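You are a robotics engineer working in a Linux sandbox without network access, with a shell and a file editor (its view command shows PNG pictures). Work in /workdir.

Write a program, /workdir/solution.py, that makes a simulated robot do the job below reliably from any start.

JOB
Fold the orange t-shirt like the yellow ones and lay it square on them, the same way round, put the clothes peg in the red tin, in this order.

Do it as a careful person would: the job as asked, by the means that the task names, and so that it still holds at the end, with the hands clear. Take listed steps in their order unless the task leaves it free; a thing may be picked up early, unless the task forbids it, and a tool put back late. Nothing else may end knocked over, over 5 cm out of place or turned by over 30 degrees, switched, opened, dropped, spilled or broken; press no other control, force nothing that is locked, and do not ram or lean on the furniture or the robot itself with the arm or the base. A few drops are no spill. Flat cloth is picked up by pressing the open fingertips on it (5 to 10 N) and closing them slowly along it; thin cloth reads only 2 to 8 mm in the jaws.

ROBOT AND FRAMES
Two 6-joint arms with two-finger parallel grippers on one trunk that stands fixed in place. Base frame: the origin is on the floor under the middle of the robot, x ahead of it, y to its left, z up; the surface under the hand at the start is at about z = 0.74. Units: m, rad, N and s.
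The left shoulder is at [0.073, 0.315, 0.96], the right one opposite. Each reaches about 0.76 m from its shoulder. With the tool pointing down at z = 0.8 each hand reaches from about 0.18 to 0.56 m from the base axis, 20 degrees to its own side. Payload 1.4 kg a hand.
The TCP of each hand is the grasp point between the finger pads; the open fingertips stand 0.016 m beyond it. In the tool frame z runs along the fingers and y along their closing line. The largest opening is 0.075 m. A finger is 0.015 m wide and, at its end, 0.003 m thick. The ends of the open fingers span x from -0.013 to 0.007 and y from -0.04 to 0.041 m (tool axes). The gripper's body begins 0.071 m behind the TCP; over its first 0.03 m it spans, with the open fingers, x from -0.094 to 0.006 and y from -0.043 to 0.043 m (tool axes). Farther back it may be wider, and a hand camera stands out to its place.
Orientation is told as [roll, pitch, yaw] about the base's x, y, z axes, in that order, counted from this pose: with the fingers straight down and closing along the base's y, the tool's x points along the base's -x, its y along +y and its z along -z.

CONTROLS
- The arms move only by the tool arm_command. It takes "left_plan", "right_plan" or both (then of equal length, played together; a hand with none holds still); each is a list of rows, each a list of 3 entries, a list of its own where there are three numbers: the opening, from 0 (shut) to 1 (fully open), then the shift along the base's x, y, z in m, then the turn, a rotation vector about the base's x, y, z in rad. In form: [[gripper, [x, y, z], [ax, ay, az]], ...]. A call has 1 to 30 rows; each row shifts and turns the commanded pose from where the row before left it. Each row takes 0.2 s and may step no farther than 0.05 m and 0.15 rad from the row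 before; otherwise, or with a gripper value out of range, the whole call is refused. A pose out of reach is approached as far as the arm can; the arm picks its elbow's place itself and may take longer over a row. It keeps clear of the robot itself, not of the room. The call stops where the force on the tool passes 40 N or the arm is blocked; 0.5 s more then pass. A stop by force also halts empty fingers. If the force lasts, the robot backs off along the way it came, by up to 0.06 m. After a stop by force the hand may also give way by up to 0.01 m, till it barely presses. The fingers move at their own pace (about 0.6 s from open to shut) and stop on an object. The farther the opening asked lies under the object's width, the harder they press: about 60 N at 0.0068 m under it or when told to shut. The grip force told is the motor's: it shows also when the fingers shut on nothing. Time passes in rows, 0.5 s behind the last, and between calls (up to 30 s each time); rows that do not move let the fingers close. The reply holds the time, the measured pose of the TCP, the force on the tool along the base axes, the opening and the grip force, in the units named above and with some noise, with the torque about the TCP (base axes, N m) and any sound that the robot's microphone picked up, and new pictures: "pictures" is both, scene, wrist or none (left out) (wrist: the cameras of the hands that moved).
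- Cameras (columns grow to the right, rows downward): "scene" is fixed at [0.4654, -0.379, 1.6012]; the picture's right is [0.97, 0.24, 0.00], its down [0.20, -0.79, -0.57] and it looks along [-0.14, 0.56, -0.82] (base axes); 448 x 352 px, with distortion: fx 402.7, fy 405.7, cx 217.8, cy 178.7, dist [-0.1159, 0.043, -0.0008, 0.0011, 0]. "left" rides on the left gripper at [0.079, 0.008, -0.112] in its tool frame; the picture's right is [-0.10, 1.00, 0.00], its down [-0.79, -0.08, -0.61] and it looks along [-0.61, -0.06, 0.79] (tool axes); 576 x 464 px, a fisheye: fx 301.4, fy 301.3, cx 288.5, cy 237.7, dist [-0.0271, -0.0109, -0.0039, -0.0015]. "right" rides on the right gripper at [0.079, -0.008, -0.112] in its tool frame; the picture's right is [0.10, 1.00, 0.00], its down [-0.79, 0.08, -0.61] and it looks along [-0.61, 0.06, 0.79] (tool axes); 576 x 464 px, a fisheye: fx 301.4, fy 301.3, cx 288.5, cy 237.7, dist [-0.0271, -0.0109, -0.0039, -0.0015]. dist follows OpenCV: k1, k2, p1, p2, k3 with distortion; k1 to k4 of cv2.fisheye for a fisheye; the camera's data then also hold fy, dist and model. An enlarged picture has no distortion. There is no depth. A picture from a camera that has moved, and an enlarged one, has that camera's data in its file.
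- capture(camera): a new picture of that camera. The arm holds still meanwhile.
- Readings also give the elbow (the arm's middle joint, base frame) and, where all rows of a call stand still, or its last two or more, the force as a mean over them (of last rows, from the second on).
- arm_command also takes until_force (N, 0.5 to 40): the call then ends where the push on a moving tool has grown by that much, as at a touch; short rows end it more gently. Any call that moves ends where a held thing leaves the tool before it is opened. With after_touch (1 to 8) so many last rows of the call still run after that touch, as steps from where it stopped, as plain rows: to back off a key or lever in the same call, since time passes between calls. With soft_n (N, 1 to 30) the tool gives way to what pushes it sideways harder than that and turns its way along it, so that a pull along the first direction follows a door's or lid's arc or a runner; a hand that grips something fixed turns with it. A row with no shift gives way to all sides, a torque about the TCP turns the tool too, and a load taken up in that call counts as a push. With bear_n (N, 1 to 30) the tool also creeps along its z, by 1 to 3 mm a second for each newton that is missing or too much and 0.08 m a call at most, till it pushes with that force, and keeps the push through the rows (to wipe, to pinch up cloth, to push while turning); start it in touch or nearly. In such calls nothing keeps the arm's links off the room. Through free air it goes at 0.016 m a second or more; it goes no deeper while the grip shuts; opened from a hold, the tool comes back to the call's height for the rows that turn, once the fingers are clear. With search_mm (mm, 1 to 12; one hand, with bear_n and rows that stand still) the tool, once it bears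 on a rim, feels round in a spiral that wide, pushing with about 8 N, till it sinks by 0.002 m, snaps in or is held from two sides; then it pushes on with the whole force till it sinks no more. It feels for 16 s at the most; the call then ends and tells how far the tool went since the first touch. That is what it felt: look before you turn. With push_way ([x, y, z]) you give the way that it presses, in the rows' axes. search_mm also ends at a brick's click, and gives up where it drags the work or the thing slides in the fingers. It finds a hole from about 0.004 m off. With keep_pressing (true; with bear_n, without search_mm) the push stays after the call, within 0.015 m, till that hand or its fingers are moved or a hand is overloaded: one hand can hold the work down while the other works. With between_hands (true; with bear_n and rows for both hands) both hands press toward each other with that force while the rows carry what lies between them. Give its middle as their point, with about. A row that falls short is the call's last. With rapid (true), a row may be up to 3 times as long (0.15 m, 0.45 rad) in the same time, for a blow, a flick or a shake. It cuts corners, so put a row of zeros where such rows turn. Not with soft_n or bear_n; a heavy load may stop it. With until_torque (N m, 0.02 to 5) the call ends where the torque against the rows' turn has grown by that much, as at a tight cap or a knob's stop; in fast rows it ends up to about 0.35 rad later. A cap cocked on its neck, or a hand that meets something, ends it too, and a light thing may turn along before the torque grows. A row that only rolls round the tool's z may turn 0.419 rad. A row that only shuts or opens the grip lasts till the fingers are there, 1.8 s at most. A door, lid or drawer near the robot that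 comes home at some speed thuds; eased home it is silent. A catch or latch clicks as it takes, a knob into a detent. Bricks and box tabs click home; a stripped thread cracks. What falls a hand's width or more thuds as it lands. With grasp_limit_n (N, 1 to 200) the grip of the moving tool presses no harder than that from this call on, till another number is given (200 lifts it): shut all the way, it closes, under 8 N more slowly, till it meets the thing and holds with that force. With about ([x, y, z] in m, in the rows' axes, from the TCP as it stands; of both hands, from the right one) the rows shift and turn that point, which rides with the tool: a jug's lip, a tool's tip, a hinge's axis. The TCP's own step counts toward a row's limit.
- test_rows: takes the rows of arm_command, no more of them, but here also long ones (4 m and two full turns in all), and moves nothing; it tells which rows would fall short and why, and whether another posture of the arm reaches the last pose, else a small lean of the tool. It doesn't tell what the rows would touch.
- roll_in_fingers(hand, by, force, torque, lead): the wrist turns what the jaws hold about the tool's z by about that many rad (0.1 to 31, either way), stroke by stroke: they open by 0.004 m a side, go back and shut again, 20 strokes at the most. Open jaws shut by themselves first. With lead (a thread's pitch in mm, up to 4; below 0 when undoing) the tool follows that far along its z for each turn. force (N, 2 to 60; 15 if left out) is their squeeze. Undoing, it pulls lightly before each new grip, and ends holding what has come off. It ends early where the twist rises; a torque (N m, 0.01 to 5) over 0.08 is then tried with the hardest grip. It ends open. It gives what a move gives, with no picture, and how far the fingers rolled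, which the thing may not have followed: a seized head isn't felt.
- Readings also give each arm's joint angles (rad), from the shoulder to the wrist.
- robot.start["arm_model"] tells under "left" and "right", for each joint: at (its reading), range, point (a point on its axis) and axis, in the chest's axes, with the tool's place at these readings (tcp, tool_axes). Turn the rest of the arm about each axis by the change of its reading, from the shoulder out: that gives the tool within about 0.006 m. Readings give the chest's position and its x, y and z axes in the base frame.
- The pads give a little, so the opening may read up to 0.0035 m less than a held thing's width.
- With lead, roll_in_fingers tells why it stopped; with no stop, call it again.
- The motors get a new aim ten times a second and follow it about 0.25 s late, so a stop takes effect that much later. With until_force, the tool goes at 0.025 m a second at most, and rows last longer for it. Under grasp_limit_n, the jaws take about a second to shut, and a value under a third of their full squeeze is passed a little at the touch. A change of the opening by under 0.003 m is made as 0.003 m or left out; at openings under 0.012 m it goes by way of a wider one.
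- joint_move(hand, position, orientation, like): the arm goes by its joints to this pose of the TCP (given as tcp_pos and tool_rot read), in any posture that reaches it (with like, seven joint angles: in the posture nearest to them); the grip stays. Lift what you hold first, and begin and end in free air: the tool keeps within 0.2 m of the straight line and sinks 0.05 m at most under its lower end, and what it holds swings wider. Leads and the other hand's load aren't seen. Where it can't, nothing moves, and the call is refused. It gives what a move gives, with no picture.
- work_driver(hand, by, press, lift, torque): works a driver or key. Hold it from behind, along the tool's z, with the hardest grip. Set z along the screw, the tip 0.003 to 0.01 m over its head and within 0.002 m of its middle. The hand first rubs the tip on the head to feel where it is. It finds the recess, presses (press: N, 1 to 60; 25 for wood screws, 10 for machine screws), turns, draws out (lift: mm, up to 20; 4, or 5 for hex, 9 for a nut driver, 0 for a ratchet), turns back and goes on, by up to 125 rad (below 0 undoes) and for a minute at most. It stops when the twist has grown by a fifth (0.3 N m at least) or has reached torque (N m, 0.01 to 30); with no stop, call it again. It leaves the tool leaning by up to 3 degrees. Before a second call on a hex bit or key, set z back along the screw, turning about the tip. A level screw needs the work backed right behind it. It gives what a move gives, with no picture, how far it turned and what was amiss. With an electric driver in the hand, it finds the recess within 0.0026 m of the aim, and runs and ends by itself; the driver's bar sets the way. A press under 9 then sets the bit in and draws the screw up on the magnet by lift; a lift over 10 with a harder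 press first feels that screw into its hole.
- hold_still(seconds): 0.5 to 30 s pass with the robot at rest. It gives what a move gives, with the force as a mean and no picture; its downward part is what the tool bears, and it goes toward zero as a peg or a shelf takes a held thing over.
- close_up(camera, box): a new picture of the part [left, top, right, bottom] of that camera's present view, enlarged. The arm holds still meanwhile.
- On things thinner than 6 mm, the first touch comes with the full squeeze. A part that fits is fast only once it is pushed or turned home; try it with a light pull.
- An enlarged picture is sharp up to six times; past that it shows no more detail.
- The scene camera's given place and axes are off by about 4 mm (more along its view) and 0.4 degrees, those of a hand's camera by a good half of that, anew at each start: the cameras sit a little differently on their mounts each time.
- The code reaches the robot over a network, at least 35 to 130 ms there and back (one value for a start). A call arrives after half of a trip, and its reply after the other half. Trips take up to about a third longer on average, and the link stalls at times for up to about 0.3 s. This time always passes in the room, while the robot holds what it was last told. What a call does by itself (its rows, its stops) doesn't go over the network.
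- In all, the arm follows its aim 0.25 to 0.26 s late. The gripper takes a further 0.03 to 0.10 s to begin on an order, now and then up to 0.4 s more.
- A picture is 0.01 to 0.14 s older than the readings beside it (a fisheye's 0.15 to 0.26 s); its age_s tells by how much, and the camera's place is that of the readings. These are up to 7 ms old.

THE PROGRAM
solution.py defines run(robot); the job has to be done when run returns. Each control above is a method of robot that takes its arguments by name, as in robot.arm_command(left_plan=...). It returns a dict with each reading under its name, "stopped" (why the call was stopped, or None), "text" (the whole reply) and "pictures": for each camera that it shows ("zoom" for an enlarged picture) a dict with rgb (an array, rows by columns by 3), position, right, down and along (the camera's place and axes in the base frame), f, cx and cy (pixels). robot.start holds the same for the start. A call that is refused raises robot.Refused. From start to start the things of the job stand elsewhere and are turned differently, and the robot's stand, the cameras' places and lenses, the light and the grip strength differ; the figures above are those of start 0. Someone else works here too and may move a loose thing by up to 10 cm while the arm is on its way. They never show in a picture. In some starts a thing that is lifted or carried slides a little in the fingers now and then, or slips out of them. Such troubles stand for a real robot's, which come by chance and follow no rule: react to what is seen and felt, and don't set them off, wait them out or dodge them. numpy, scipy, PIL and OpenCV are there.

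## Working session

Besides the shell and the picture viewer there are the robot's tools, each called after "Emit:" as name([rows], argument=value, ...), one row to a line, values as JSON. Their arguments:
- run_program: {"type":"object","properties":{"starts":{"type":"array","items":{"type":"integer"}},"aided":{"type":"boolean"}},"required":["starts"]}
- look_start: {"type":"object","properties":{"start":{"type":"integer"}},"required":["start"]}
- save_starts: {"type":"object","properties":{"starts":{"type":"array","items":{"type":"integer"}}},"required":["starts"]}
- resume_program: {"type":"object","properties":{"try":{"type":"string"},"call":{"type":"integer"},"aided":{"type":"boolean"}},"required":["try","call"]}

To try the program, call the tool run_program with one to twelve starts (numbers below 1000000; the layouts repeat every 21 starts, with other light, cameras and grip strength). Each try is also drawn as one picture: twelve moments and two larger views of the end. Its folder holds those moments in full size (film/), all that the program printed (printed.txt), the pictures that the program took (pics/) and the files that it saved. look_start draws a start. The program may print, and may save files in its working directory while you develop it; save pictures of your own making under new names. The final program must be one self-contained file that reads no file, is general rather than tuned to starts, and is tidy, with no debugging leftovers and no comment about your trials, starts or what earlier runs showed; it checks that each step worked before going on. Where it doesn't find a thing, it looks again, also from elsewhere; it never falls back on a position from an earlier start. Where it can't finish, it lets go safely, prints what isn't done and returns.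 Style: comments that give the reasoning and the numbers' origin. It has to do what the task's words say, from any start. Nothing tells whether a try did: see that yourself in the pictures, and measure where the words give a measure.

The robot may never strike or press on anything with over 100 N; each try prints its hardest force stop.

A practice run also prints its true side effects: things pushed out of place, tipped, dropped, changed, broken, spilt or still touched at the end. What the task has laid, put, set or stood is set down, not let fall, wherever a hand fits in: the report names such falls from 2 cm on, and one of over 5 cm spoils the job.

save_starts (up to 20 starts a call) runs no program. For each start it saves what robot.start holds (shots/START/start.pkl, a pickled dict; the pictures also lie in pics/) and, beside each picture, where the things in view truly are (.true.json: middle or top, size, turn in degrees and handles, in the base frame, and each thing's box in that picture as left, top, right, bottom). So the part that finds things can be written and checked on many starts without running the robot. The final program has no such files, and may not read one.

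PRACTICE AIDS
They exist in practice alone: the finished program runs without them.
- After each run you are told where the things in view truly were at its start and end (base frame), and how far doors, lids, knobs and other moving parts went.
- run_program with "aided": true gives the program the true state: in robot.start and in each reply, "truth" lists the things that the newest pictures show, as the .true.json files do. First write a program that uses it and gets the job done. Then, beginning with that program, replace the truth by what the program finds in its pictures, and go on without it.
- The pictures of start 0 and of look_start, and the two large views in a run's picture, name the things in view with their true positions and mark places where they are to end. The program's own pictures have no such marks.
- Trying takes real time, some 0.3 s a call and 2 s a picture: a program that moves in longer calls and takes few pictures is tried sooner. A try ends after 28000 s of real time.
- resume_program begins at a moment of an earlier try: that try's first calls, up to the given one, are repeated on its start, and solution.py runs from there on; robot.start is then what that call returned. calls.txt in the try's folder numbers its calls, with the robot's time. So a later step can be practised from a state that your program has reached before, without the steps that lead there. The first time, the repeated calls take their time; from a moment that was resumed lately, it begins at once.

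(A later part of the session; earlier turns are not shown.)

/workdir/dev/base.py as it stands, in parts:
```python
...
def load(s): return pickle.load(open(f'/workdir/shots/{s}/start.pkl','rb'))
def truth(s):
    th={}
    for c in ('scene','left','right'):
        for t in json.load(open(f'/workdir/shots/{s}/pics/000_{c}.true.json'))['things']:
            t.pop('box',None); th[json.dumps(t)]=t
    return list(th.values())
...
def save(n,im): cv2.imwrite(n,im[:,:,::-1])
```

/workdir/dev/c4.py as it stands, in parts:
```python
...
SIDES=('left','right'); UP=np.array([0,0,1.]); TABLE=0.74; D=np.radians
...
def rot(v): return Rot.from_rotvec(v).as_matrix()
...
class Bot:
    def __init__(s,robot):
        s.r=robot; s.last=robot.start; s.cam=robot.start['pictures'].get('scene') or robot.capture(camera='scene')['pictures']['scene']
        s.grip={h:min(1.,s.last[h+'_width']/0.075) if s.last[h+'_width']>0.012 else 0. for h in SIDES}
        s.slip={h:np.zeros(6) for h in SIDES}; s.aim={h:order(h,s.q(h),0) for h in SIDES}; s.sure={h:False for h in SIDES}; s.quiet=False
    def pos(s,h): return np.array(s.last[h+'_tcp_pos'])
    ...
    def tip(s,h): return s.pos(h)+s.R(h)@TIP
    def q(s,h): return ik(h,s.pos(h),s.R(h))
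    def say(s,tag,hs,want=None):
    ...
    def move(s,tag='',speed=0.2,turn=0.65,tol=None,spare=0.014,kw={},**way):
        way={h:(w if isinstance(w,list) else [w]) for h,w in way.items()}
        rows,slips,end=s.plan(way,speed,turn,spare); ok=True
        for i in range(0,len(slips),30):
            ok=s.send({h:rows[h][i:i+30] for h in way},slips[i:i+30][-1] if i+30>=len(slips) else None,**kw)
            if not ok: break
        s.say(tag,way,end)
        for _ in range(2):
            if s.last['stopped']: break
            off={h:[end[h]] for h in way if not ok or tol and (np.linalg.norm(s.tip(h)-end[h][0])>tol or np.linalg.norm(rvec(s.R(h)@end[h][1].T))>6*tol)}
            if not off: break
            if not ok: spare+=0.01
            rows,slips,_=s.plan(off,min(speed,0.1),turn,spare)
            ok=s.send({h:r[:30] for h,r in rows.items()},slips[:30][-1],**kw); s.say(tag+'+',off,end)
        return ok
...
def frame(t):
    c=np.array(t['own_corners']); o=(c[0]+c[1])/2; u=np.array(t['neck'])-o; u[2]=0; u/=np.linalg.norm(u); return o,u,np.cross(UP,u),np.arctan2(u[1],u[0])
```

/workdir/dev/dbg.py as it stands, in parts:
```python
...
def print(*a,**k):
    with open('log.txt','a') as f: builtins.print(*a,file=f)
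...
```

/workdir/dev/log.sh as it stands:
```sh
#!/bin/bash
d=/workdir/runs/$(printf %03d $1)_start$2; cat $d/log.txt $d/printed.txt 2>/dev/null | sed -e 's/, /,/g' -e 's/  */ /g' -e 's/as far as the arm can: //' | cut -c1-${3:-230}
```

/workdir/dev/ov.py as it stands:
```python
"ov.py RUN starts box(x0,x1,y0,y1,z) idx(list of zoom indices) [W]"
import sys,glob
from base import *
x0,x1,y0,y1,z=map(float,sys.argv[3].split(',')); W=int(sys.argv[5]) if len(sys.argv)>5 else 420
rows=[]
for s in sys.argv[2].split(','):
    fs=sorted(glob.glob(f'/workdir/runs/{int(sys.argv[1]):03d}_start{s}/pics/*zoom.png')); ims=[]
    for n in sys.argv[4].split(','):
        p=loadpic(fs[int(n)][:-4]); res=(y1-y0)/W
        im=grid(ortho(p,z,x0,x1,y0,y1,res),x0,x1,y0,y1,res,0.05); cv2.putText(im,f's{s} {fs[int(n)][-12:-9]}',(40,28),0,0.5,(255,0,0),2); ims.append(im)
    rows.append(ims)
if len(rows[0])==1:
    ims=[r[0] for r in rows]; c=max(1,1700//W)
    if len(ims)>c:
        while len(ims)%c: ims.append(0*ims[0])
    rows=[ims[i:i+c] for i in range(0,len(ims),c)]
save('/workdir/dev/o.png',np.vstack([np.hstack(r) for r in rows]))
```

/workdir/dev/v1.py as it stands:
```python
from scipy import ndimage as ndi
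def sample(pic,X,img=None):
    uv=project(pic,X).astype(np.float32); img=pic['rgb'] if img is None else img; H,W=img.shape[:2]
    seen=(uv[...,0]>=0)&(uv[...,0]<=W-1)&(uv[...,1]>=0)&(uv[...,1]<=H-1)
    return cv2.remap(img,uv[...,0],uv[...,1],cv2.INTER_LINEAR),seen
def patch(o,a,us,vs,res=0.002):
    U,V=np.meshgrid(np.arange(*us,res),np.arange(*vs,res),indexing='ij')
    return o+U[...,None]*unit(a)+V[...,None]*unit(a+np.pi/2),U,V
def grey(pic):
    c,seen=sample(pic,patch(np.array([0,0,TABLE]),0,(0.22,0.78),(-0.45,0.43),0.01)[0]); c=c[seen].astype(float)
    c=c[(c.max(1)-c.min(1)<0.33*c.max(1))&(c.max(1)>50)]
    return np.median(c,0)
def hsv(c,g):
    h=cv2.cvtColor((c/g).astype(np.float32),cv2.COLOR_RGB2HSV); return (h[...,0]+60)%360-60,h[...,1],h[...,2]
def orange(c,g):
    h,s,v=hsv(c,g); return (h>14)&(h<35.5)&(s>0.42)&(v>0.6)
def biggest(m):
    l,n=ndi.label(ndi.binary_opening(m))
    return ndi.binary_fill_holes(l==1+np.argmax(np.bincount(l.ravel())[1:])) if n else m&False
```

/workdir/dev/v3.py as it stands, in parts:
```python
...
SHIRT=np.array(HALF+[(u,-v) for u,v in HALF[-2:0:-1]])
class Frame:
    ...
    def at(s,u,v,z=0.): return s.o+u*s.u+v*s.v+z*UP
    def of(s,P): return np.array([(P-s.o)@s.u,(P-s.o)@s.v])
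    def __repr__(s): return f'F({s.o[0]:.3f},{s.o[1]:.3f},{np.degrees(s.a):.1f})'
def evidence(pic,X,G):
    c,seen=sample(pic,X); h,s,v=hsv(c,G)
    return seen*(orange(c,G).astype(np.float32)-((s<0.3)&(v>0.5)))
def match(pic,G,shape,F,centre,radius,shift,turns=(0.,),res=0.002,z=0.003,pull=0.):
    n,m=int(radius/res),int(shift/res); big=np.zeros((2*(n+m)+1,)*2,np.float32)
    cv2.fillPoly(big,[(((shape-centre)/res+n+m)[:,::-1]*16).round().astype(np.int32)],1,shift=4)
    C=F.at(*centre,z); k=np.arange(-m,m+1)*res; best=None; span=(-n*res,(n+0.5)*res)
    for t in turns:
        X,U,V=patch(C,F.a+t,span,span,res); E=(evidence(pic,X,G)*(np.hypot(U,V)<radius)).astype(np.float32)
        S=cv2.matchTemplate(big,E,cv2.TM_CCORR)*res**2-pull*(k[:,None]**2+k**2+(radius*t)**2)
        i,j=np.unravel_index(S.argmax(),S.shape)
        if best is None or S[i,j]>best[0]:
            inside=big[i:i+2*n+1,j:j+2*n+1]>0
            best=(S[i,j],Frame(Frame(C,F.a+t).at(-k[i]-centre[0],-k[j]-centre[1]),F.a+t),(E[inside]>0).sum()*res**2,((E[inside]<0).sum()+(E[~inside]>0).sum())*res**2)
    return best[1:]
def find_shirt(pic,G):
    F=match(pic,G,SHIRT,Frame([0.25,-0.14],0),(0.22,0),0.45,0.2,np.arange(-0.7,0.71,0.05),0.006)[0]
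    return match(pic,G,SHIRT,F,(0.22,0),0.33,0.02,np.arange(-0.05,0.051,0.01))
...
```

View /workdir/dev/o.png

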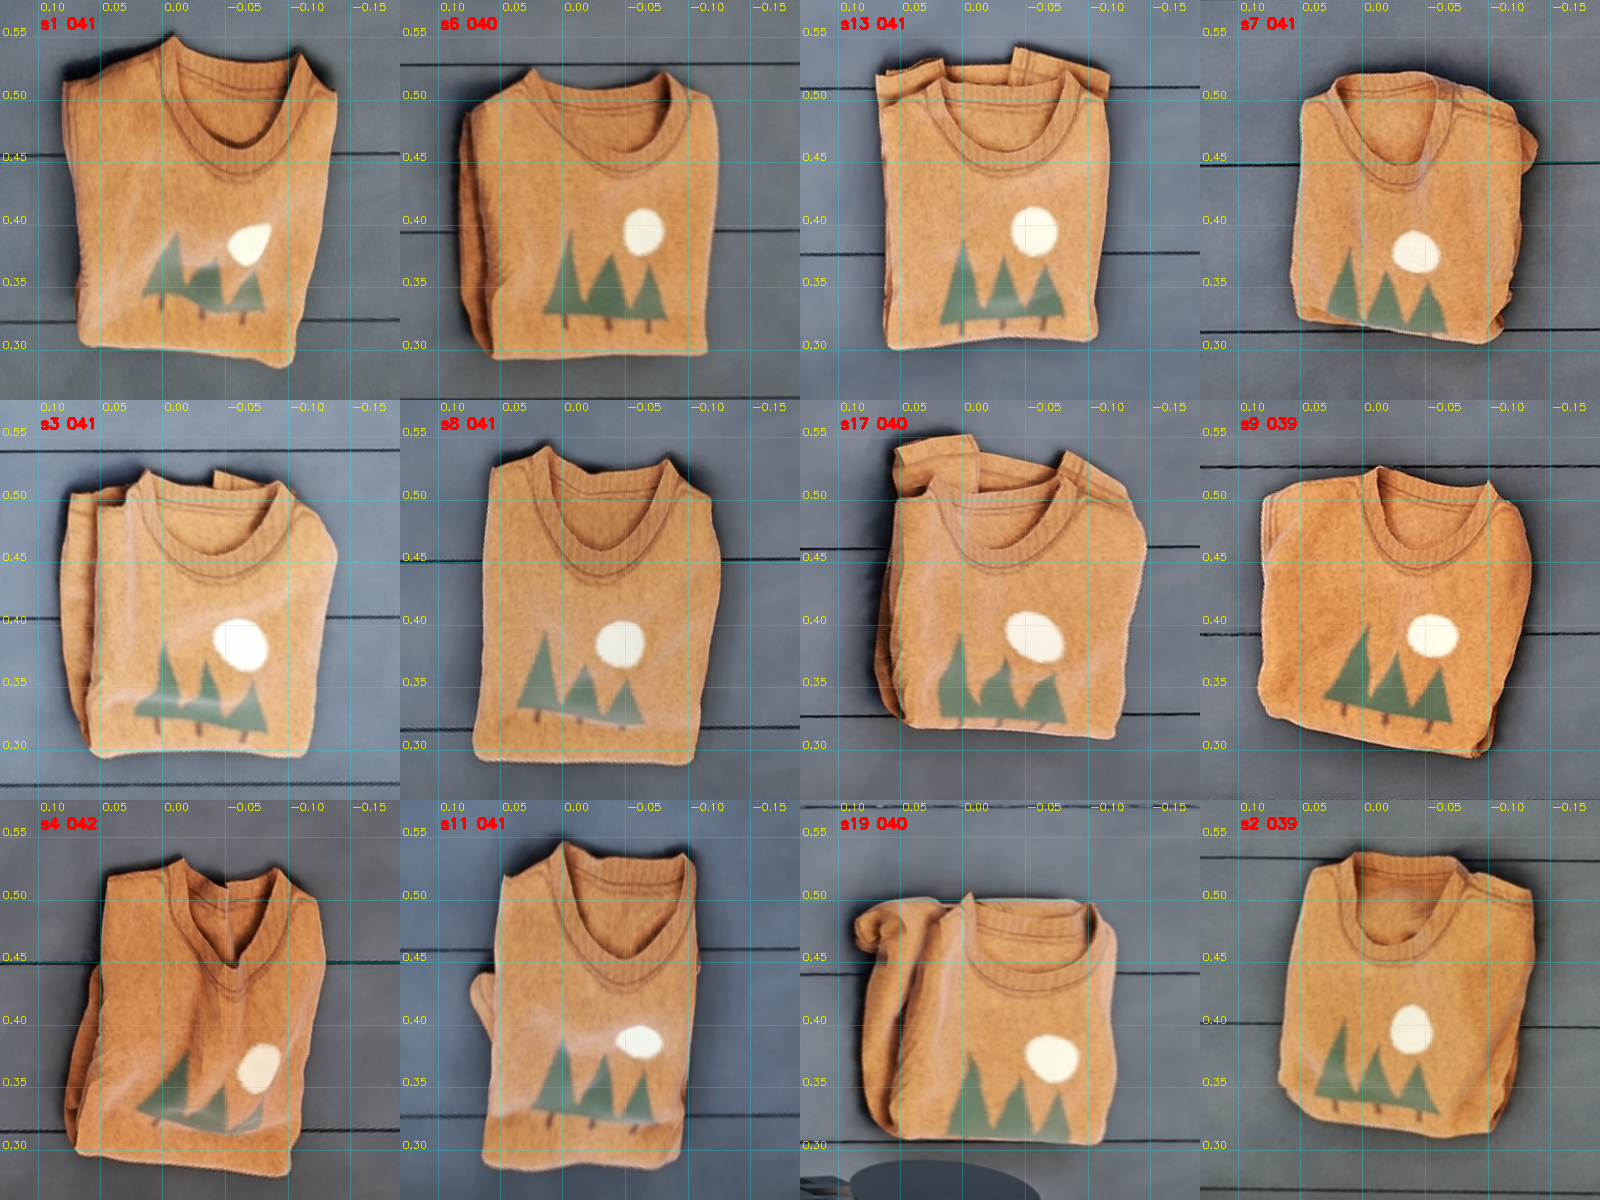

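```bash
cd /workdir/dev; cat > an21.py <<'E'
from base import load,truth
from c4 import *
exec(open('v1.py').read()); exec(open('v3.py').read())
for n in list(range(23))+[42]:
    s=load(n); p=s['pictures']['scene']; F=find_shirt(p,grey(p))[0]
    t=[t for t in truth(n) if t['name'].startswith('orange')][0]; o,u,v,a=frame(t)
    e=F.at(0.22,0)-(o+0.22*u); print(n,(e[:2]*1000).round(),round(np.degrees(F.a-a),1),np.round(p['position'],2),np.round(p['along'],2),round(p['f']))
E
python3 an21.py; python3 ov.py 20 17,13,7,2 0.15,0.75,-0.27,0.2,0.746 -7 420
```

```text
0 [0. 0.] 0.4 [ 0.47 -0.38  1.6 ] [-0.14  0.56 -0.82] 403
1 [-8. 11.] 0.3 [1.54 0.1  1.59] [-0.83  0.06 -0.56] 426
2 [-3. -7.] -0.2 [ 0.79 -0.37  1.58] [-0.44  0.48 -0.75] 358
3 [-1.  1.] 0.3 [0.99 0.44 1.53] [-0.65 -0.26 -0.71] 337
4 [-9.  1.] 0.1 [1.13 0.38 1.48] [-0.71 -0.16 -0.69] 350
5 [-8. -6.] 0.2 [ 0.82 -0.41  1.51] [-0.48  0.48 -0.74] 369
6 [-7.  3.] -0.1 [0.78 0.63 1.58] [-0.39 -0.54 -0.74] 337
7 [-1.  1.] 0.8 [ 0.71 -0.4   1.6 ] [-0.3   0.52 -0.8 ] 342
8 [-6. -5.] 0.4 [ 1.13 -0.1   1.48] [-0.72  0.23 -0.65] 426
9 [-3.  6.] 0.7 [ 0.46 -0.39  1.62] [-0.11  0.49 -0.86] 389
10 [-11.  -8.] 0.9 [ 0.97 -0.04  1.58] [-0.63  0.15 -0.76] 402
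11 [-3. -7.] 0.8 [ 1.19 -0.11  1.34] [-0.81  0.27 -0.52] 403
12 [-5. -1.] -0.0 [ 0.9  -0.2   1.59] [-0.56  0.29 -0.77] 376
13 [6. 4.] -0.2 [1.08 0.   1.62] [-0.61  0.14 -0.78] 420
14 [-14.  -3.] 0.4 [ 0.88 -0.4   1.47] [-0.49  0.56 -0.67] 348
15 [-16.  -4.] 0.1 [ 0.96 -0.2   1.61] [-0.56  0.32 -0.77] 382
16 [-8. -3.] 0.2 [ 0.61 -0.3   1.63] [-0.29  0.43 -0.85] 386
17 [12. -4.] -0.2 [0.9  1.06 1.8 ] [-0.37 -0.62 -0.69] 426
18 [-2.  4.] 0.1 [ 1.01 -0.26  1.45] [-0.65  0.44 -0.62] 363
19 [-6.  2.] 0.0 [0.59 0.79 1.53] [-0.22 -0.66 -0.71] 342
20 [-11.   2.] 0.5 [ 0.46 -0.33  1.66] [-0.13  0.51 -0.85] 406
21 [ 3. -6.] 0.4 [ 1.04 -0.6   1.62] [-0.54  0.57 -0.62] 426
22 [1. 5.] -0.3 [ 1.06 -0.08  1.58] [-0.65  0.2  -0.74] 409
42 [-4. -0.] -0.2 [ 0.56 -0.68  1.79] [-0.18  0.64 -0.75] 426
```

View /workdir/dev/o.png

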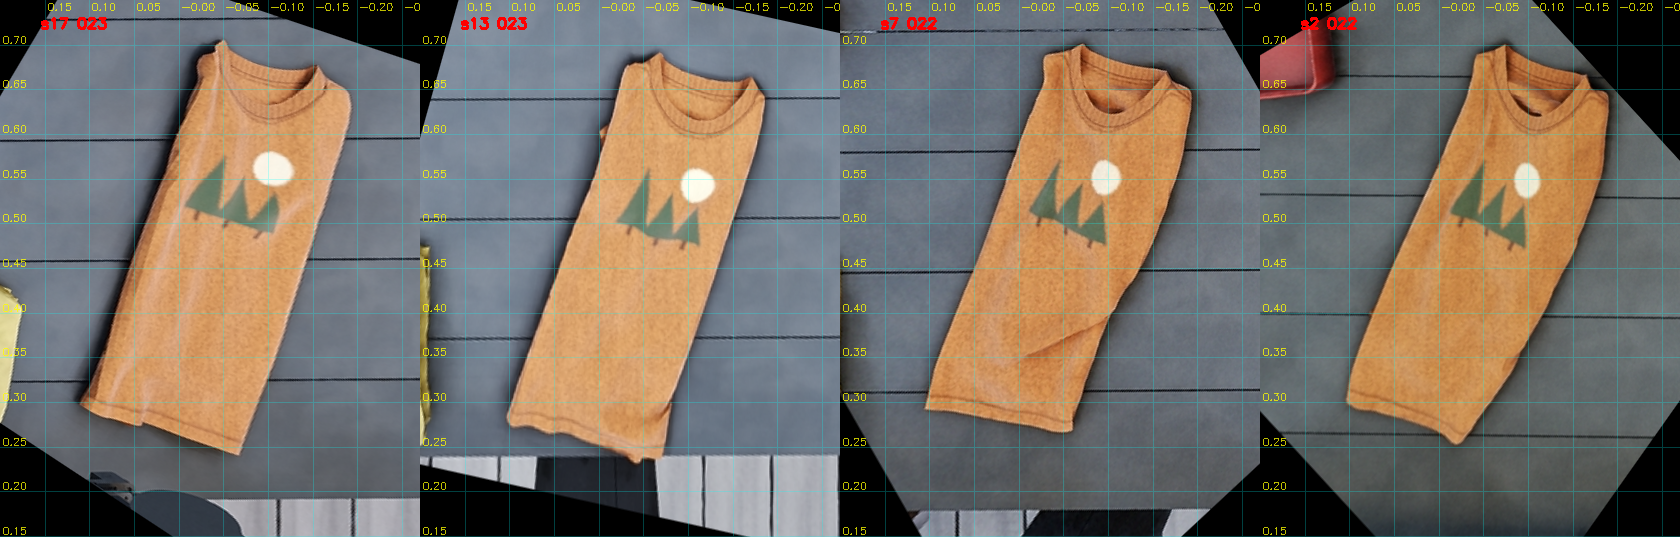

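```bash
cd /workdir/dev; python3 -c "
import cv2,numpy as np
ims=[cv2.resize(cv2.imread(f'/workdir/shots/{n}/pics/000_right.png'),(432,348)) for n in (0,3,11,17)]
cv2.imwrite('o.png',np.hstack(ims))
from base import *
for n in (0,3,11,17): s=load(n); print(s['right_tcp_pos'],s['right_tool_rot'],s['left_tcp_pos'],{k:v for k,v in s['pictures']['right'].items() if k in('position','along','age_s')})
"
```

```text
[0.2705, -0.0433, 0.9508] [0.002, -0.021, 0.019] [0.2673, 0.583, 0.9521] {'position': array([ 0.1894, -0.0521,  1.0618]), 'along': array([ 0.6244,  0.0722, -0.7777]), 'age_s': 0.168}
[0.3069, -0.1261, 0.9508] [0.023, 0.0, 0.016] [0.2467, 0.4826, 0.9958] {'position': array([ 0.2281, -0.1376,  1.0634]), 'along': array([ 0.6072,  0.0879, -0.7897]), 'age_s': 0.214}
[0.3248, -0.0722, 0.9511] [0.003, -0.011, 0.023] [0.3492, 0.2674, 0.9497] {'position': array([ 0.2441, -0.0817,  1.0628]), 'along': array([ 0.6167,  0.0772, -0.7834]), 'age_s': 0.176}
[0.3268, -0.0742, 0.951] [0.004, -0.021, 0.02] [0.2795, 0.5709, 0.951] {'position': array([ 0.2449, -0.0837,  1.0616]), 'along': array([ 0.6244,  0.0753, -0.7775]), 'age_s': 0.199}
```

View /workdir/dev/o.png

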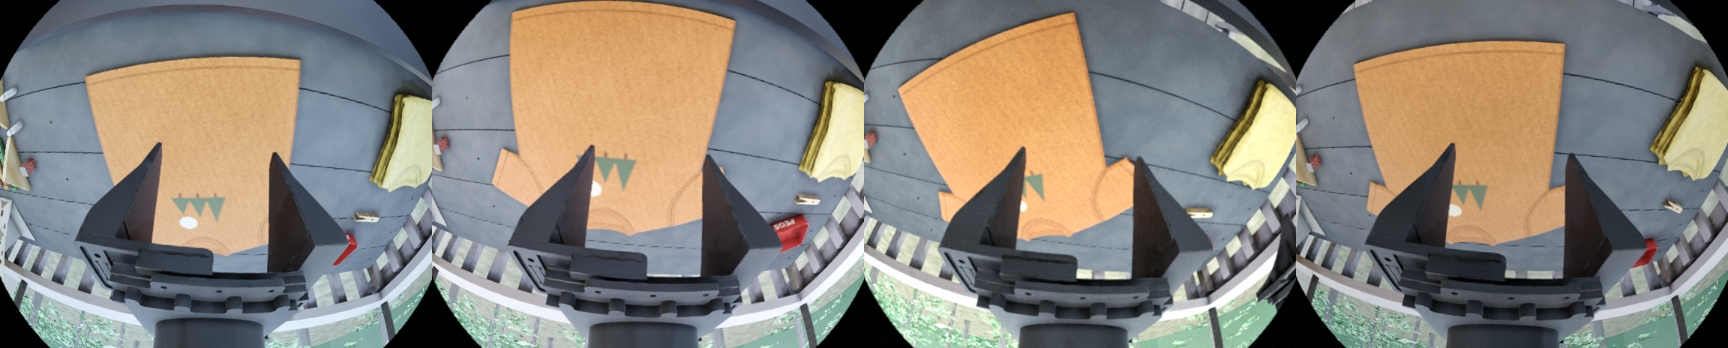

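```bash
cd /workdir/dev; cat > v4.py <<'E'
from scipy.optimize import least_squares
def rays(p,uv):
    d=(uv-[p['cx'],p['cy']])/[p['f'],p.get('fy',p['f'])]; td=np.hypot(*d.T); t=td
    for _ in range(8): t=td/(1+sum(k*t**(2*i+2) for i,k in enumerate(p['dist'])))
    return np.c_[d*(np.sin(t)/td)[:,None],np.cos(t)]@np.array([p['right'],p['down'],p['along']])
def rim(pic,G):
    c=cv2.GaussianBlur(pic['rgb'],(0,0),0.8); h,s,v=hsv(c,G); m=biggest(orange(c,G)); table=(s<0.3)&(v>0.55)&(v<1.6); other=~ndi.binary_dilation(m,iterations=3)&~table
    r,k=np.nonzero(m&~ndi.binary_erosion(m,border_value=1)&~ndi.binary_dilation(other,iterations=7))
    return np.c_[k,r].astype(float)
def edge_distance(P,poly):
    a=poly; e=np.roll(poly,-1,0)-a; d=P[:,None]-a; t=np.clip((d*e).sum(2)/(e*e).sum(1),0,1)
    return np.linalg.norm(d-t[...,None]*e,axis=2).min(1)
def register(pic,G,F,poly,tip,z=0.002):
    d=rays(pic,rim(pic,G)[::2]); d=d[d[:,2]<-0.45]; c=pic['position']-tip
    def res(x,k):
        R=rot(x[3:]); o=tip+x[:3]+R@c; e=d@R.T; t=(TABLE+z-o[2])/e[:,2]; r=edge_distance(F.of(o+t[:,None]*e).T,poly)*-e[:,2]/t/0.004
        return np.r_[np.sqrt(k*k*np.log1p((r/k)**2)*30/len(r)),x/[0.01,0.01,0.005,0.06,0.06,0.06]]
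    x=np.zeros(6)
    for k in (30,5,1.5): x=least_squares(res,x,args=(k,),x_scale=[0.01]*3+[0.05]*3,max_nfev=30).x
    return x,np.median(res(x,1e3)[:-6])*np.sqrt(len(d)/30),len(d)
E
cat > an22.py <<'E'
from base import load,truth
from c4 import *
for f in ('v1','v3','v4'): exec(open(f+'.py').read())
A=[]
for n in list(range(23))+[42]:
    s=load(n); p=s['pictures']['right']; t=[t for t in truth(n) if t['name'].startswith('orange')][0]; o,u,v,a=frame(t)
    tip=np.array(s['right_tcp_pos']); x,m,N=register(p,grey(p),Frame(o,a),SHIRT,tip); A.append(x)
    print(n,(x[:3]*1000).round(),np.degrees(x[3:]).round(1),round(m,2),N)
A=np.array(A)*np.r_[[1000]*3,[57.3]*3]; print(A.mean(0).round(1),A.std(0).round(1))
E
time python3 an22.py
```

```text
0 [-17. -10.   3.] [-0.7 -2.3 -3. ] 0.66 407
1 [ 0. -6.  1.] [-2.5 -0.1  0.9] 0.24 350
2 [ 1. -1. -1.] [-2.6 -1.1  1.8] 0.28 390
3 [-2. -8.  4.] [-0.5  0.6  1.2] 0.32 522
4 [-6.  5.  3.] [ 0.5 -2.2  1.3] 0.3 425
5 [-1. -8.  3.] [-1.4  3.7  3.9] 0.3 472
6 [-3. -5.  2.] [-1.2 -0.7  0.2] 0.37 395
7 [-0. -3.  1.] [-1.9  0.4  2.4] 0.29 467
8 [ 0. -4.  2.] [-1.2 -1.7 -2.1] 0.32 524
9 [3. 5. 6.] [  1.1 -18.   -4.5] 10.39 415
10 [ 4.  6. -1.] [ 0.2 -3.5  3.3] 0.29 460
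11 [-5.  1. -0.] [ 0.4 -2.2  5.3] 0.3 426
12 [-0.  8.  2.] [ 1.3 -3.8  0.6] 0.33 430
13 [-1.  1. -0.] [-2.5 -1.   0.1] 0.24 319
14 [-2. -4.  7.] [-1.1 -0.1  0.9] 0.38 563
15 [-5.  2.  4.] [-0.4 -2.4 -1.1] 0.3 478
16 [-5.  3.  5.] [-0.3 -3.2  0.8] 0.22 357
17 [-9. -3.  2.] [ 0.6 -2.7 -2.7] 0.97 513
18 [ 0. -1. -3.] [-3.4 -0.8  0.6] 0.69 462
19 [ 2. -9. -1.] [-2.6 -0.4  1.4] 0.27 333
20 [  3. -18.  -3.] [-4.7  0.9 -0.5] 0.23 335
21 [-5. -1.  5.] [-1.  2. -3.] 0.26 481
22 [-1. -5.  4.] [-2.5  0.1  0.9] 0.31 427
42 [-4. -6.  3.] [-1.6  1.5 -3.3] 0.2 302
[-2.2 -2.6  2.  -1.2 -1.5  0.2] [4.4 5.8 2.6 1.5 3.9 2.4]
real	0m3.373s
user	0m3.414s
sys	0m0.173s
```

```bash
cd /workdir/dev; ls ../runs/020_start7/film; for s in 7 2 9 8 4; do echo == $s; ./log.sh 20 $s | sed -n '/press l/,/park/p' | grep -E "press|up |L0|lift|lay|pulled" | head -11 | cut -c1-100; done
```

```text
00_0s.png
01_15s.png
02_31s.png
03_50s.png
04_57s.png
05_71s.png
06_85s.png
07_85s.png
08_105s.png
09_119s.png
10_127s.png
11_128s.png
== 7
 6.8 press l [258,-60,745] r=[0,19,-2] Fz=8.4 w=37.8 e=[-2,3,1] [0,0,-1] 
 16.1 up l [257,-59,754] r=[1,20,-1] Fz=-1.5 w=2.5 e=[-3,4,-6] [1,1,0] 
 22.5 press r [633,-68,753] r=[0,-34,12] Fz=9.2 w=37.8 e=[4,2,9] [0,-1,1] 
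 32.4 up r [631,-67,757] r=[1,-34,10] Fz=0.0 w=3.4 e=[2,3,-3] [1,-1,0] 
L0 0.37
 36.2 lift l [291,106,1072] r=[-7,-18,-18] Fz=0.8 w=2.5 e=[2,-4,7] [-1,-1,-1] 
 36.2 lift r [645,-7,1117] r=[44,-61,-36] Fz=0.5 w=3.4 e=[-3,0,2] [0,0,1] 
 44.4 lay l [305,82,759] r=[-1,-1,-19] Fz=1.7 w=2.2 e=[5,-3,1] [-1,-1,-1] 
 44.4 lay r [663,-35,761] r=[7,-42,-8] Fz=3.1 w=3.4 e=[1,-2,3] [0,0,0] 
 58.6 press l [507,-2,750] r=[2,-38,-113] Fz=10.2 w=75.0 e=[1,0,4] [0,1,1] 
 58.6 press r [468,-100,754] r=[-1,-41,68] Fz=8.6 w=75.0 e=[3,1,7] [0,-1,0] 
== 2
 6.4 press l [217,-69,747] r=[-1,30,15] Fz=6.8 w=38.1 e=[0,0,3] [-1,0,-1] 
 16.1 up l [220,-71,760] r=[0,29,16] Fz=-1.6 w=2.2 e=[2,-1,0] [0,0,0] 
 22.8 press r [577,36,751] r=[0,-33,27] Fz=11.3 w=37.8 e=[3,4,7] [1,-1,1] 
 32.7 up r [575,35,757] r=[0,-32,26] Fz=-1.9 w=3.1 e=[1,2,-3] [0,0,0] 
L0 0.371
 36.5 lift l [295,106,1069] r=[-8,-18,-17] Fz=-1.5 w=2.2 e=[6,-4,4] [-1,-1,0] 
 36.5 lift r [645,-4,1106] r=[41,-61,-33] Fz=-1.6 w=3.1 e=[-3,3,-9] [-1,2,1] 
 44.2 lay l [307,82,759] r=[0,-1,-19] Fz=0.6 w=2.2 e=[7,-3,1] [-1,-1,-1] 
 44.2 lay r [659,-38,761] r=[8,-43,-9] Fz=1.7 w=3.1 e=[-3,-5,3] [0,0,0] 
 57.6 press l [502,-4,753] r=[3,-39,-117] Fz=8.3 w=74.8 e=[0,0,7] [0,0,0] 
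 57.6 press r [463,-103,754] r=[-1,-41,65] Fz=11.3 w=75.0 e=[5,-1,8] [0,-1,-1] 
== 9
 7.5 press l [218,-88,750] r=[-1,30,2] Fz=9.4 w=37.1 e=[0,1,6] [-1,1,0] 
 17.0 up l [221,-85,760] r=[0,30,4] Fz=-0.7 w=3.2 e=[3,4,0] [0,0,0] 
 23.1 press r [588,-65,744] r=[0,-25,14] Fz=7.6 w=38.0 e=[1,1,0] [0,0,1] 
 31.6 up r [589,-67,752] r=[0,-25,13] Fz=-2.6 w=3.5 e=[1,-1,-8] [0,0,-1] 
L0 0.369
 35.6 lift l [293,107,1069] r=[-8,-18,-17] Fz=-1.7 w=3.2 e=[4,-2,4] [-1,0,0] 
 35.6 lift r [645,-3,1105] r=[40,-60,-33] Fz=-2.2 w=3.5 e=[-1,3,-10] [-1,2,1] 
 43.3 lay l [304,82,760] r=[-1,-1,-18] Fz=1.1 w=3.2 e=[4,-3,2] [-1,-1,0] 
 43.3 lay r [658,-32,766] r=[8,-43,-9] Fz=1.8 w=3.5 e=[-3,0,8] [0,-1,0] 
 57.1 press l [492,11,752] r=[0,-38,-109] Fz=7.6 w=60.0 e=[0,-1,6] [0,0,0] 
 57.1 press r [456,-91,747] r=[0,-40,71] Fz=6.3 w=60.3 e=[0,-1,0] [0,0,0] 
== 8
 7.1 press l [245,-68,746] r=[0,23,3] Fz=7.8 w=37.8 e=[0,-1,2] [0,0,0] 
 11.0 up l [245,-66,760] r=[0,23,3] Fz=-1.7 w=2.8 e=[0,1,0] [0,0,0] 
 17.5 press r [615,-44,748] r=[-1,-32,15] Fz=7.8 w=36.9 e=[0,1,4] [0,0,1] 
 27.5 up r [614,-44,756] r=[0,-32,14] Fz=-1.7 w=3.7 e=[-1,1,-4] [0,0,0] 
L0 0.369
 31.4 lift l [293,106,1071] r=[-8,-19,-17] Fz=-1.7 w=2.8 e=[4,-3,6] [-1,-1,0] 
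 31.4 lift r [645,-5,1110] r=[41,-60,-34] Fz=-1.1 w=3.7 e=[-1,2,-5] [0,1,1] 
 39.2 lay l [302,81,759] r=[-1,0,-18] Fz=0.8 w=2.8 e=[2,-4,1] [-1,0,0] 
 39.2 lay r [657,-34,762] r=[7,-42,-8] Fz=2.3 w=3.7 e=[-3,-2,4] [0,0,0] 
 54.1 press l [478,-1,750] r=[0,-38,-109] Fz=8.4 w=59.8 e=[0,-1,3] [0,0,-1] 
 54.1 press r [449,-104,752] r=[-1,-40,73] Fz=9.5 w=59.8 e=[3,0,5] [0,-1,0] 
== 4
 6.8 press l [269,-46,747] r=[0,17,9] Fz=9.4 w=38.0 e=[0,-2,3] [0,0,-1] 
 16.2 up l [268,-43,759] r=[1,17,11] Fz=-2.3 w=4.0 e=[-1,2,-1] [1,0,0] 
pulled 0.04 F(0.212,-0.133,11.5)
 23.7 press r [590,35,746] r=[-1,-36,23] Fz=7.5 w=37.0 e=[3,0,2] [0,-1,1] 
 32.6 up r [590,36,758] r=[0,-35,22] Fz=-1.5 w=3.5 e=[3,1,-2] [0,0,0] 
L0 0.368
 36.7 lift l [290,109,1068] r=[-8,-17,-17] Fz=-2.6 w=3.7 e=[1,-1,3] [-1,0,-1] 
 36.7 lift r [643,-6,1105] r=[41,-61,-35] Fz=-2.6 w=3.5 e=[-2,1,-10] [0,1,0] 
 44.5 lay l [305,80,760] r=[-1,-1,-18] Fz=2.1 w=3.7 e=[5,-5,2] [-1,0,0] 
 44.5 lay r [659,-35,767] r=[8,-43,-9] Fz=1.4 w=3.5 e=[-1,-3,9] [0,0,0] 
 58.7 press l [481,0,753] r=[1,-38,-111] Fz=12.1 w=59.5 e=[3,-1,6] [0,-1,-1] 
```

```bash
cd /workdir/dev; for r in 19 20; do for s in 1 3 4 6 8 11 13 17 19 7 9 2; do echo -n "$r $s: "; ./log.sh $r $s | sed -n '1,/L0/p' | awk '/ press /{printf "%s F%s ",$3,substr($6,4)} / up /{printf "%s | ",$7} /MISS/{printf "M "}'; echo; done; done; ./log.sh 20 7 | sed -n 3,14p | cut -c1-170
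```

```text
19 1: l F7.3 w=3.2 | r F9.6 w=2.5 | 
19 3: l F7.8 w=3.5 | r F7.7 w=3.5 | 
19 4: l F10.3 w=4.0 | r F6.8 w=3.5 | 
19 6: l F8.1 w=4.0 | r F10.4 w=3.4 | 
19 8: l F9.3 w=4.0 | r F7.2 w=3.7 | 
19 11: l F8.1 w=3.1 | r F6.5 w=3.4 | 
19 13: l F10.4 w=4.1 | r F1.4 w=3.2 | 
19 17: l F7.0 w=3.0 | r F7.7 w=3.6 | 
19 19: l F9.7 w=4.3 | r F8.8 w=3.3 | 
19 7: l F7.6 w=3.1 | r F8.9 w=3.4 | 
19 9: l F8.9 w=3.8 | r F8.1 w=3.5 | 
19 2: l F6.8 w=2.2 | r F12.2 w=3.1 | 
20 1: l F7.2 w=3.2 | r F11.0 w=3.1 | 
20 3: l F7.8 w=3.5 | r F7.2 w=3.4 | 
20 4: l F9.4 w=4.0 | r F7.5 w=3.5 | 
20 6: l F8.4 w=4.0 | r F11.5 w=3.6 | 
20 8: l F7.8 w=2.8 | r F7.8 w=3.7 | 
20 11: l F7.3 w=3.7 | r F7.1 w=3.1 | 
20 13: l F9.3 w=4.3 | r F3.7 w=3.8 | 
20 17: l F7.0 w=3.0 | r F9.5 w=3.4 | 
20 19: l F9.7 w=4.3 | r F9.5 w=3.3 | 
20 7: l F8.4 w=2.5 | r F9.2 w=3.4 | 
20 9: l F9.4 w=3.2 | r F7.6 w=3.5 | 
20 2: l F6.8 w=2.2 | r F11.3 w=3.1 | 
 3.7 clear r [518,-281,866] r=[-1,-34,1] Fz=-0.3 w=38.1 e=[-2,-1,-4] [-1,1,0] 
 5.0 above l [257,-60,763] r=[0,20,0] Fz=0.9 w=38.1 e=[-3,2,3] [0,1,1] 
 6.8 press l [258,-60,745] r=[0,19,-2] Fz=8.4 w=37.8 e=[-2,3,1] [0,0,-1] 
 15.1 jaws l [259,-63,745] r=[0,19,-2] Fz=9.9 w=2.5 
 16.1 up l [257,-59,754] r=[1,20,-1] Fz=-1.5 w=2.5 e=[-3,4,-6] [1,1,0] 
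 17.8 pull l [260,-63,760] r=[-28,23,-18] Fz=-1.5 w=2.5 e=[0,-1,0] [1,0,0] 
 20.6 above r [630,-68,766] r=[1,-34,9] Fz=1.3 w=38.1 e=[0,2,6] [1,0,-1] 
 22.5 press r [633,-68,753] r=[0,-34,12] Fz=9.2 w=37.8 e=[4,2,9] [0,-1,1] 
 31.3 jaws r [633,-63,752] r=[1,-34,12] Fz=10.7 w=3.4 
 32.4 up r [631,-67,757] r=[1,-34,10] Fz=0.0 w=3.4 e=[2,3,-3] [1,-1,0] 
L0 0.37
 36.2 lift l [291,106,1072] r=[-7,-18,-18] Fz=0.8 w=2.5 e=[2,-4,7] [-1,-1,-1] 
```

```bash
cd /workdir/dev; cat > v5.py <<'E'
def yellow(c,g):
    h,s,v=hsv(c,g); m=(h>37)&(h<62)&(s>0.28)&(v>0.9); top=np.percentile(v[biggest(m)],70) if m.sum()>50 else 9
    return ndi.binary_opening(m&(v>0.8*top),iterations=2)
E
cat > an23.py <<'E'
from base import load,truth,save
from c4 import *
for f in ('v1','v3','v4','v5'): exec(open(f+'.py').read())
ims=[]
for n in range(21):
    s=load(n); t=max([t for t in truth(n) if t['name'].startswith('folded')],key=lambda t:t['centre'][2]); T=Frame(t['centre'],D(t['yaw']+90)); row=[]
    for cam in ('scene','right'):
        p=s['pictures'][cam]; G=grey(p)
        X,U,V=patch(T.at(0,0,0.04),T.a,(-0.17,0.17),(-0.15,0.15)); c,seen=sample(p,X); m=biggest(yellow(c,G)); c=c.copy(); c[m&~ndi.binary_erosion(m)]=(255,0,0)
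        cv2.rectangle(c,(28,28),(122,142),(0,0,255),1); row.append(c[::-1,::-1])
    ims.append(np.vstack(row))
ims.append(ims[0]*0)
save('o.png',np.vstack([np.hstack(ims[:11]),np.hstack(ims[11:])]))
E
python3 an23.py
```

```text
(no output)
```

View /workdir/dev/o.png

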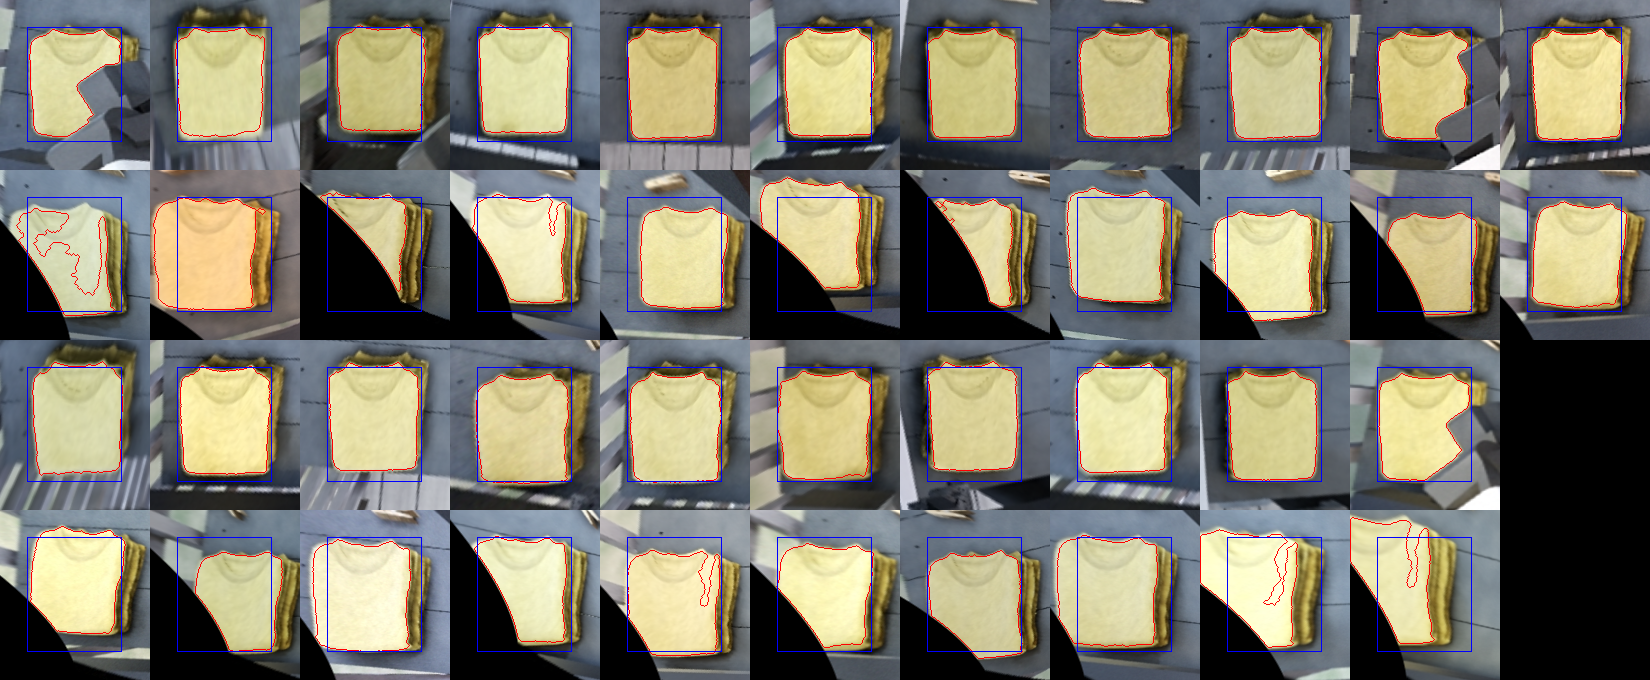

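```bash
cd /workdir/dev; python3 - <<'E'
s=open('c4.py').read()
s=s.replace("s.quiet=False","s.err={h:np.zeros(6) for h in SIDES}")
s=s.replace("    def q(s,h):","""    def pose(s,h): return s.tip(h)+s.err[h][:3],rot(s.err[h][3:])@s.R(h)
    def read(s,h,pose): return np.array(pose[0],float)-s.err[h][:3],rot(-s.err[h][3:])@pose[1]
    def q(s,h):""")
s=s.replace("way={h:(w if isinstance(w,list) else [w]) for h,w in way.items()}","way={h:[s.read(h,p) for p in (w if isinstance(w,list) else [w])] for h,w in way.items()}")
open('c5.py','w').write(s)
E
cat > v4.py <<'E'
from scipy.optimize import least_squares
def yellow(c,g):
    h,s,v=hsv(c,g); m=(h>37)&(h<75)&(s>0.16)&(v>0.9); top=np.percentile(v[biggest(m)],70) if biggest(m).sum()>50 else 9
    return ndi.binary_opening(m&(v>0.8*top),iterations=2)
def mirror(half): return np.array(half+[(u,-v) for u,v in half[-2:0:-1]])
PILE=mirror([(-0.108,0),(-0.108,0.075),(-0.096,0.087),(0.085,0.087),(0.097,0.075),(0.108,0.054),(0.098,0.03),(0.098,0)])
def rays(p,uv):
    d=(uv-[p['cx'],p['cy']])/[p['f'],p.get('fy',p['f'])]; td=np.hypot(*d.T); t=td
    for _ in range(8): t=td/(1+sum(k*t**(2*i+2) for i,k in enumerate(p['dist'])))
    return np.c_[d*(np.sin(t)/td)[:,None],np.cos(t)]@np.array([p['right'],p['down'],p['along']])
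def rim(pic,G,colour):
    c=cv2.GaussianBlur(pic['rgb'],(0,0),0.8); h,s,v=hsv(c,G); m=biggest(colour(c,G)); other=~ndi.binary_dilation(m,iterations=3)&(s<0.35)&((v<0.55)|(v>1.6))|(c.max(2)<8)
    r,k=np.nonzero(m&~ndi.binary_erosion(m,border_value=1)&~ndi.binary_dilation(other,iterations=7))
    return np.c_[k,r].astype(float)
def edge_distance(P,poly):
    a=poly; e=np.roll(poly,-1,0)-a; d=P[:,None]-a; t=np.clip((d*e).sum(2)/(e*e).sum(1),0,1)
    return np.linalg.norm(d-t[...,None]*e,axis=2).min(1)
def register(pic,G,colour,F,poly,z,tip):
    d=rays(pic,rim(pic,G,colour)[::2]); d=d[d[:,2]<-0.25]; c=pic['position']-tip
    if len(d)<40: return np.zeros(6),9,len(d)
    def miss(x):
        R=rot(x[3:]); o=tip+x[:3]+R@c; e=d@R.T; t=(TABLE+z-o[2])/np.minimum(e[:,2],-0.05); return edge_distance(F.of(o+t[:,None]*e).T,poly)*np.sqrt(abs(e[:,2]))/t/0.005
    def res(x,k): return np.r_[np.sqrt(k*k*np.log1p((miss(x)/k)**2)*30/len(d)),x/[0.01,0.01,0.005,0.05,0.05,0.05]]
    x=np.zeros(6)
    for k in (15,5,1.5): x=least_squares(res,x,args=(k,),x_scale=[0.01]*3+[0.05]*3,max_nfev=30).x
    return x,np.median(miss(x)),len(d)
def contour(m,U,V):
    c=max(cv2.findContours(m.astype(np.uint8),cv2.RETR_EXTERNAL,cv2.CHAIN_APPROX_NONE)[0],key=len); j,i=cv2.approxPolyDP(c,0.8,True)[:,0].T
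    return np.c_[U[i,j],V[i,j]]
E
sed -i 's/^def evidence(pic,X,G):/def evidence(pic,X,G,colour=orange):/; s/return seen\*(orange(c,G).astype(np.float32)-((s<0.3)&(v>0.5)))/m=colour(c,G); return seen*(m.astype(np.float32)-(~m\&(v>0.5)\&((s<0.3)|(colour!=orange))))/; s/res=0.002,z=0.003,pull=0.):/res=0.002,z=0.003,pull=0.,colour=orange):/; s/E=(evidence(pic,X,G)\*/E=(evidence(pic,X,G,colour)*/' v3.py
cat >> v4.py <<'E'
def find_pile(pic,G,T=None):
    if T is None: T=match(pic,G,PILE,Frame([0.32,0.3],0),(0,0),0.3,0.16,np.arange(-0.6,0.61,0.1),0.006,z=0.04,colour=yellow)[0]
    return match(pic,G,PILE,T,(0,0),0.17,0.02,np.arange(-0.1,0.101,0.01),z=0.04,colour=yellow)
E
cat > an23.py <<'E'
from base import load,truth,save
from c4 import *
for f in ('v1','v3','v4'): exec(open(f+'.py').read())
for n in range(23):
    s=load(n); t=max([t for t in truth(n) if t['name'].startswith('folded')],key=lambda t:t['centre'][2]); T=Frame(t['centre'],D(t['yaw']+90))
    p=s['pictures']['scene']; Q,a,b=find_pile(p,grey(p)); F=find_shirt(p,grey(p))[0]; o,u,v,_=frame([t for t in truth(n) if t['name'].startswith('orange')][0])
    p=s['pictures']['right']; x,m,N=register(p,grey(p),orange,Frame(o,_),SHIRT,0.002,np.array(s['right_tcp_pos']))
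    print(n,((Q.o-T.o)[:2]*1000).round(),((F.at(0.22,0)-(o+0.22*u))[:2]*1000).round(),round(np.degrees(Q.a-T.a),1),round(a,4),round(b,4),'|',(x[:3]*1000).round(),round(m,2),N)
E
python3 an23.py
```

```text
0 [ 5. -1.] [0. 0.] 1.5 0.0262 0.0098 | [-23.  -7.   1.] 1.79 568
1 [4. 7.] [-8. 11.] 1.1 0.0356 0.0019 | [-0. -6.  1.] 0.22 380
2 [ 14. -14.] [-3. -7.] -1.6 0.0343 0.0025 | [ 1. -1. -1.] 0.26 399
3 [11.  3.] [-1.  1.] -1.3 0.0355 0.0015 | [-3. -8.  3.] 0.29 548
4 [3. 3.] [-9.  1.] 3.2 0.0357 0.0017 | [-5.  4.  3.] 0.26 442
5 [  4. -11.] [-8. -6.] -0.7 0.0352 0.0019 | [-1. -8.  3.] 0.36 509
6 [3. 3.] [-7.  3.] 1.2 0.0354 0.0016 | [-2. -6.  2.] 0.37 427
7 [ 3. -3.] [-1.  1.] 0.9 0.0352 0.0019 | [-0. -3.  1.] 0.26 467
8 [ 3. -3.] [-6. -5.] 1.4 0.036 0.0018 | [ 0. -4.  2.] 0.3 531
9 [-0.  3.] [-3.  6.] 0.4 0.032 0.006 | [-4.  3.  0.] 0.34 448
10 [-1. -6.] [-11.  -8.] 2.0 0.0358 0.0016 | [ 4.  6. -0.] 0.28 472
11 [12. -7.] [-3. -7.] 1.9 0.0357 0.0022 | [-5.  1.  0.] 0.31 464
12 [ 9. -1.] [-5. -1.] 0.1 0.0354 0.0016 | [-1.  8.  2.] 0.31 445
13 [16.  3.] [6. 4.] 1.3 0.0355 0.0016 | [-1.  2. -1.] 0.22 322
14 [-8.  1.] [-14.  -3.] -0.1 0.0358 0.002 | [-3. -4.  7.] 0.35 574
15 [-6. -3.] [-16.  -4.] 1.0 0.0358 0.0036 | [-5.  1.  4.] 0.27 506
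16 [-0. -1.] [-8. -3.] 0.3 0.0354 0.0068 | [-5.  2.  5.] 0.19 360
17 [17. -3.] [12. -4.] 2.4 0.0354 0.0015 | [-0. -2.  1.] 0.29 515
18 [12.  7.] [-2.  4.] 1.4 0.0358 0.002 | [-1. -8. -2.] 0.3 483
19 [-2.  3.] [-6.  2.] 1.1 0.0355 0.0015 | [ 2. -9. -0.] 0.23 333
20 [-4.  2.] [-11.   2.] -1.7 0.0309 0.0062 | [  3. -18.  -3.] 0.29 459
21 [19. -9.] [ 3. -6.] -1.4 0.035 0.0026 | [-5. -2.  5.] 0.23 481
22 [15.  5.] [1. 5.] 1.1 0.0357 0.0017 | [-48.  -1.  -8.] 2.23 449
```

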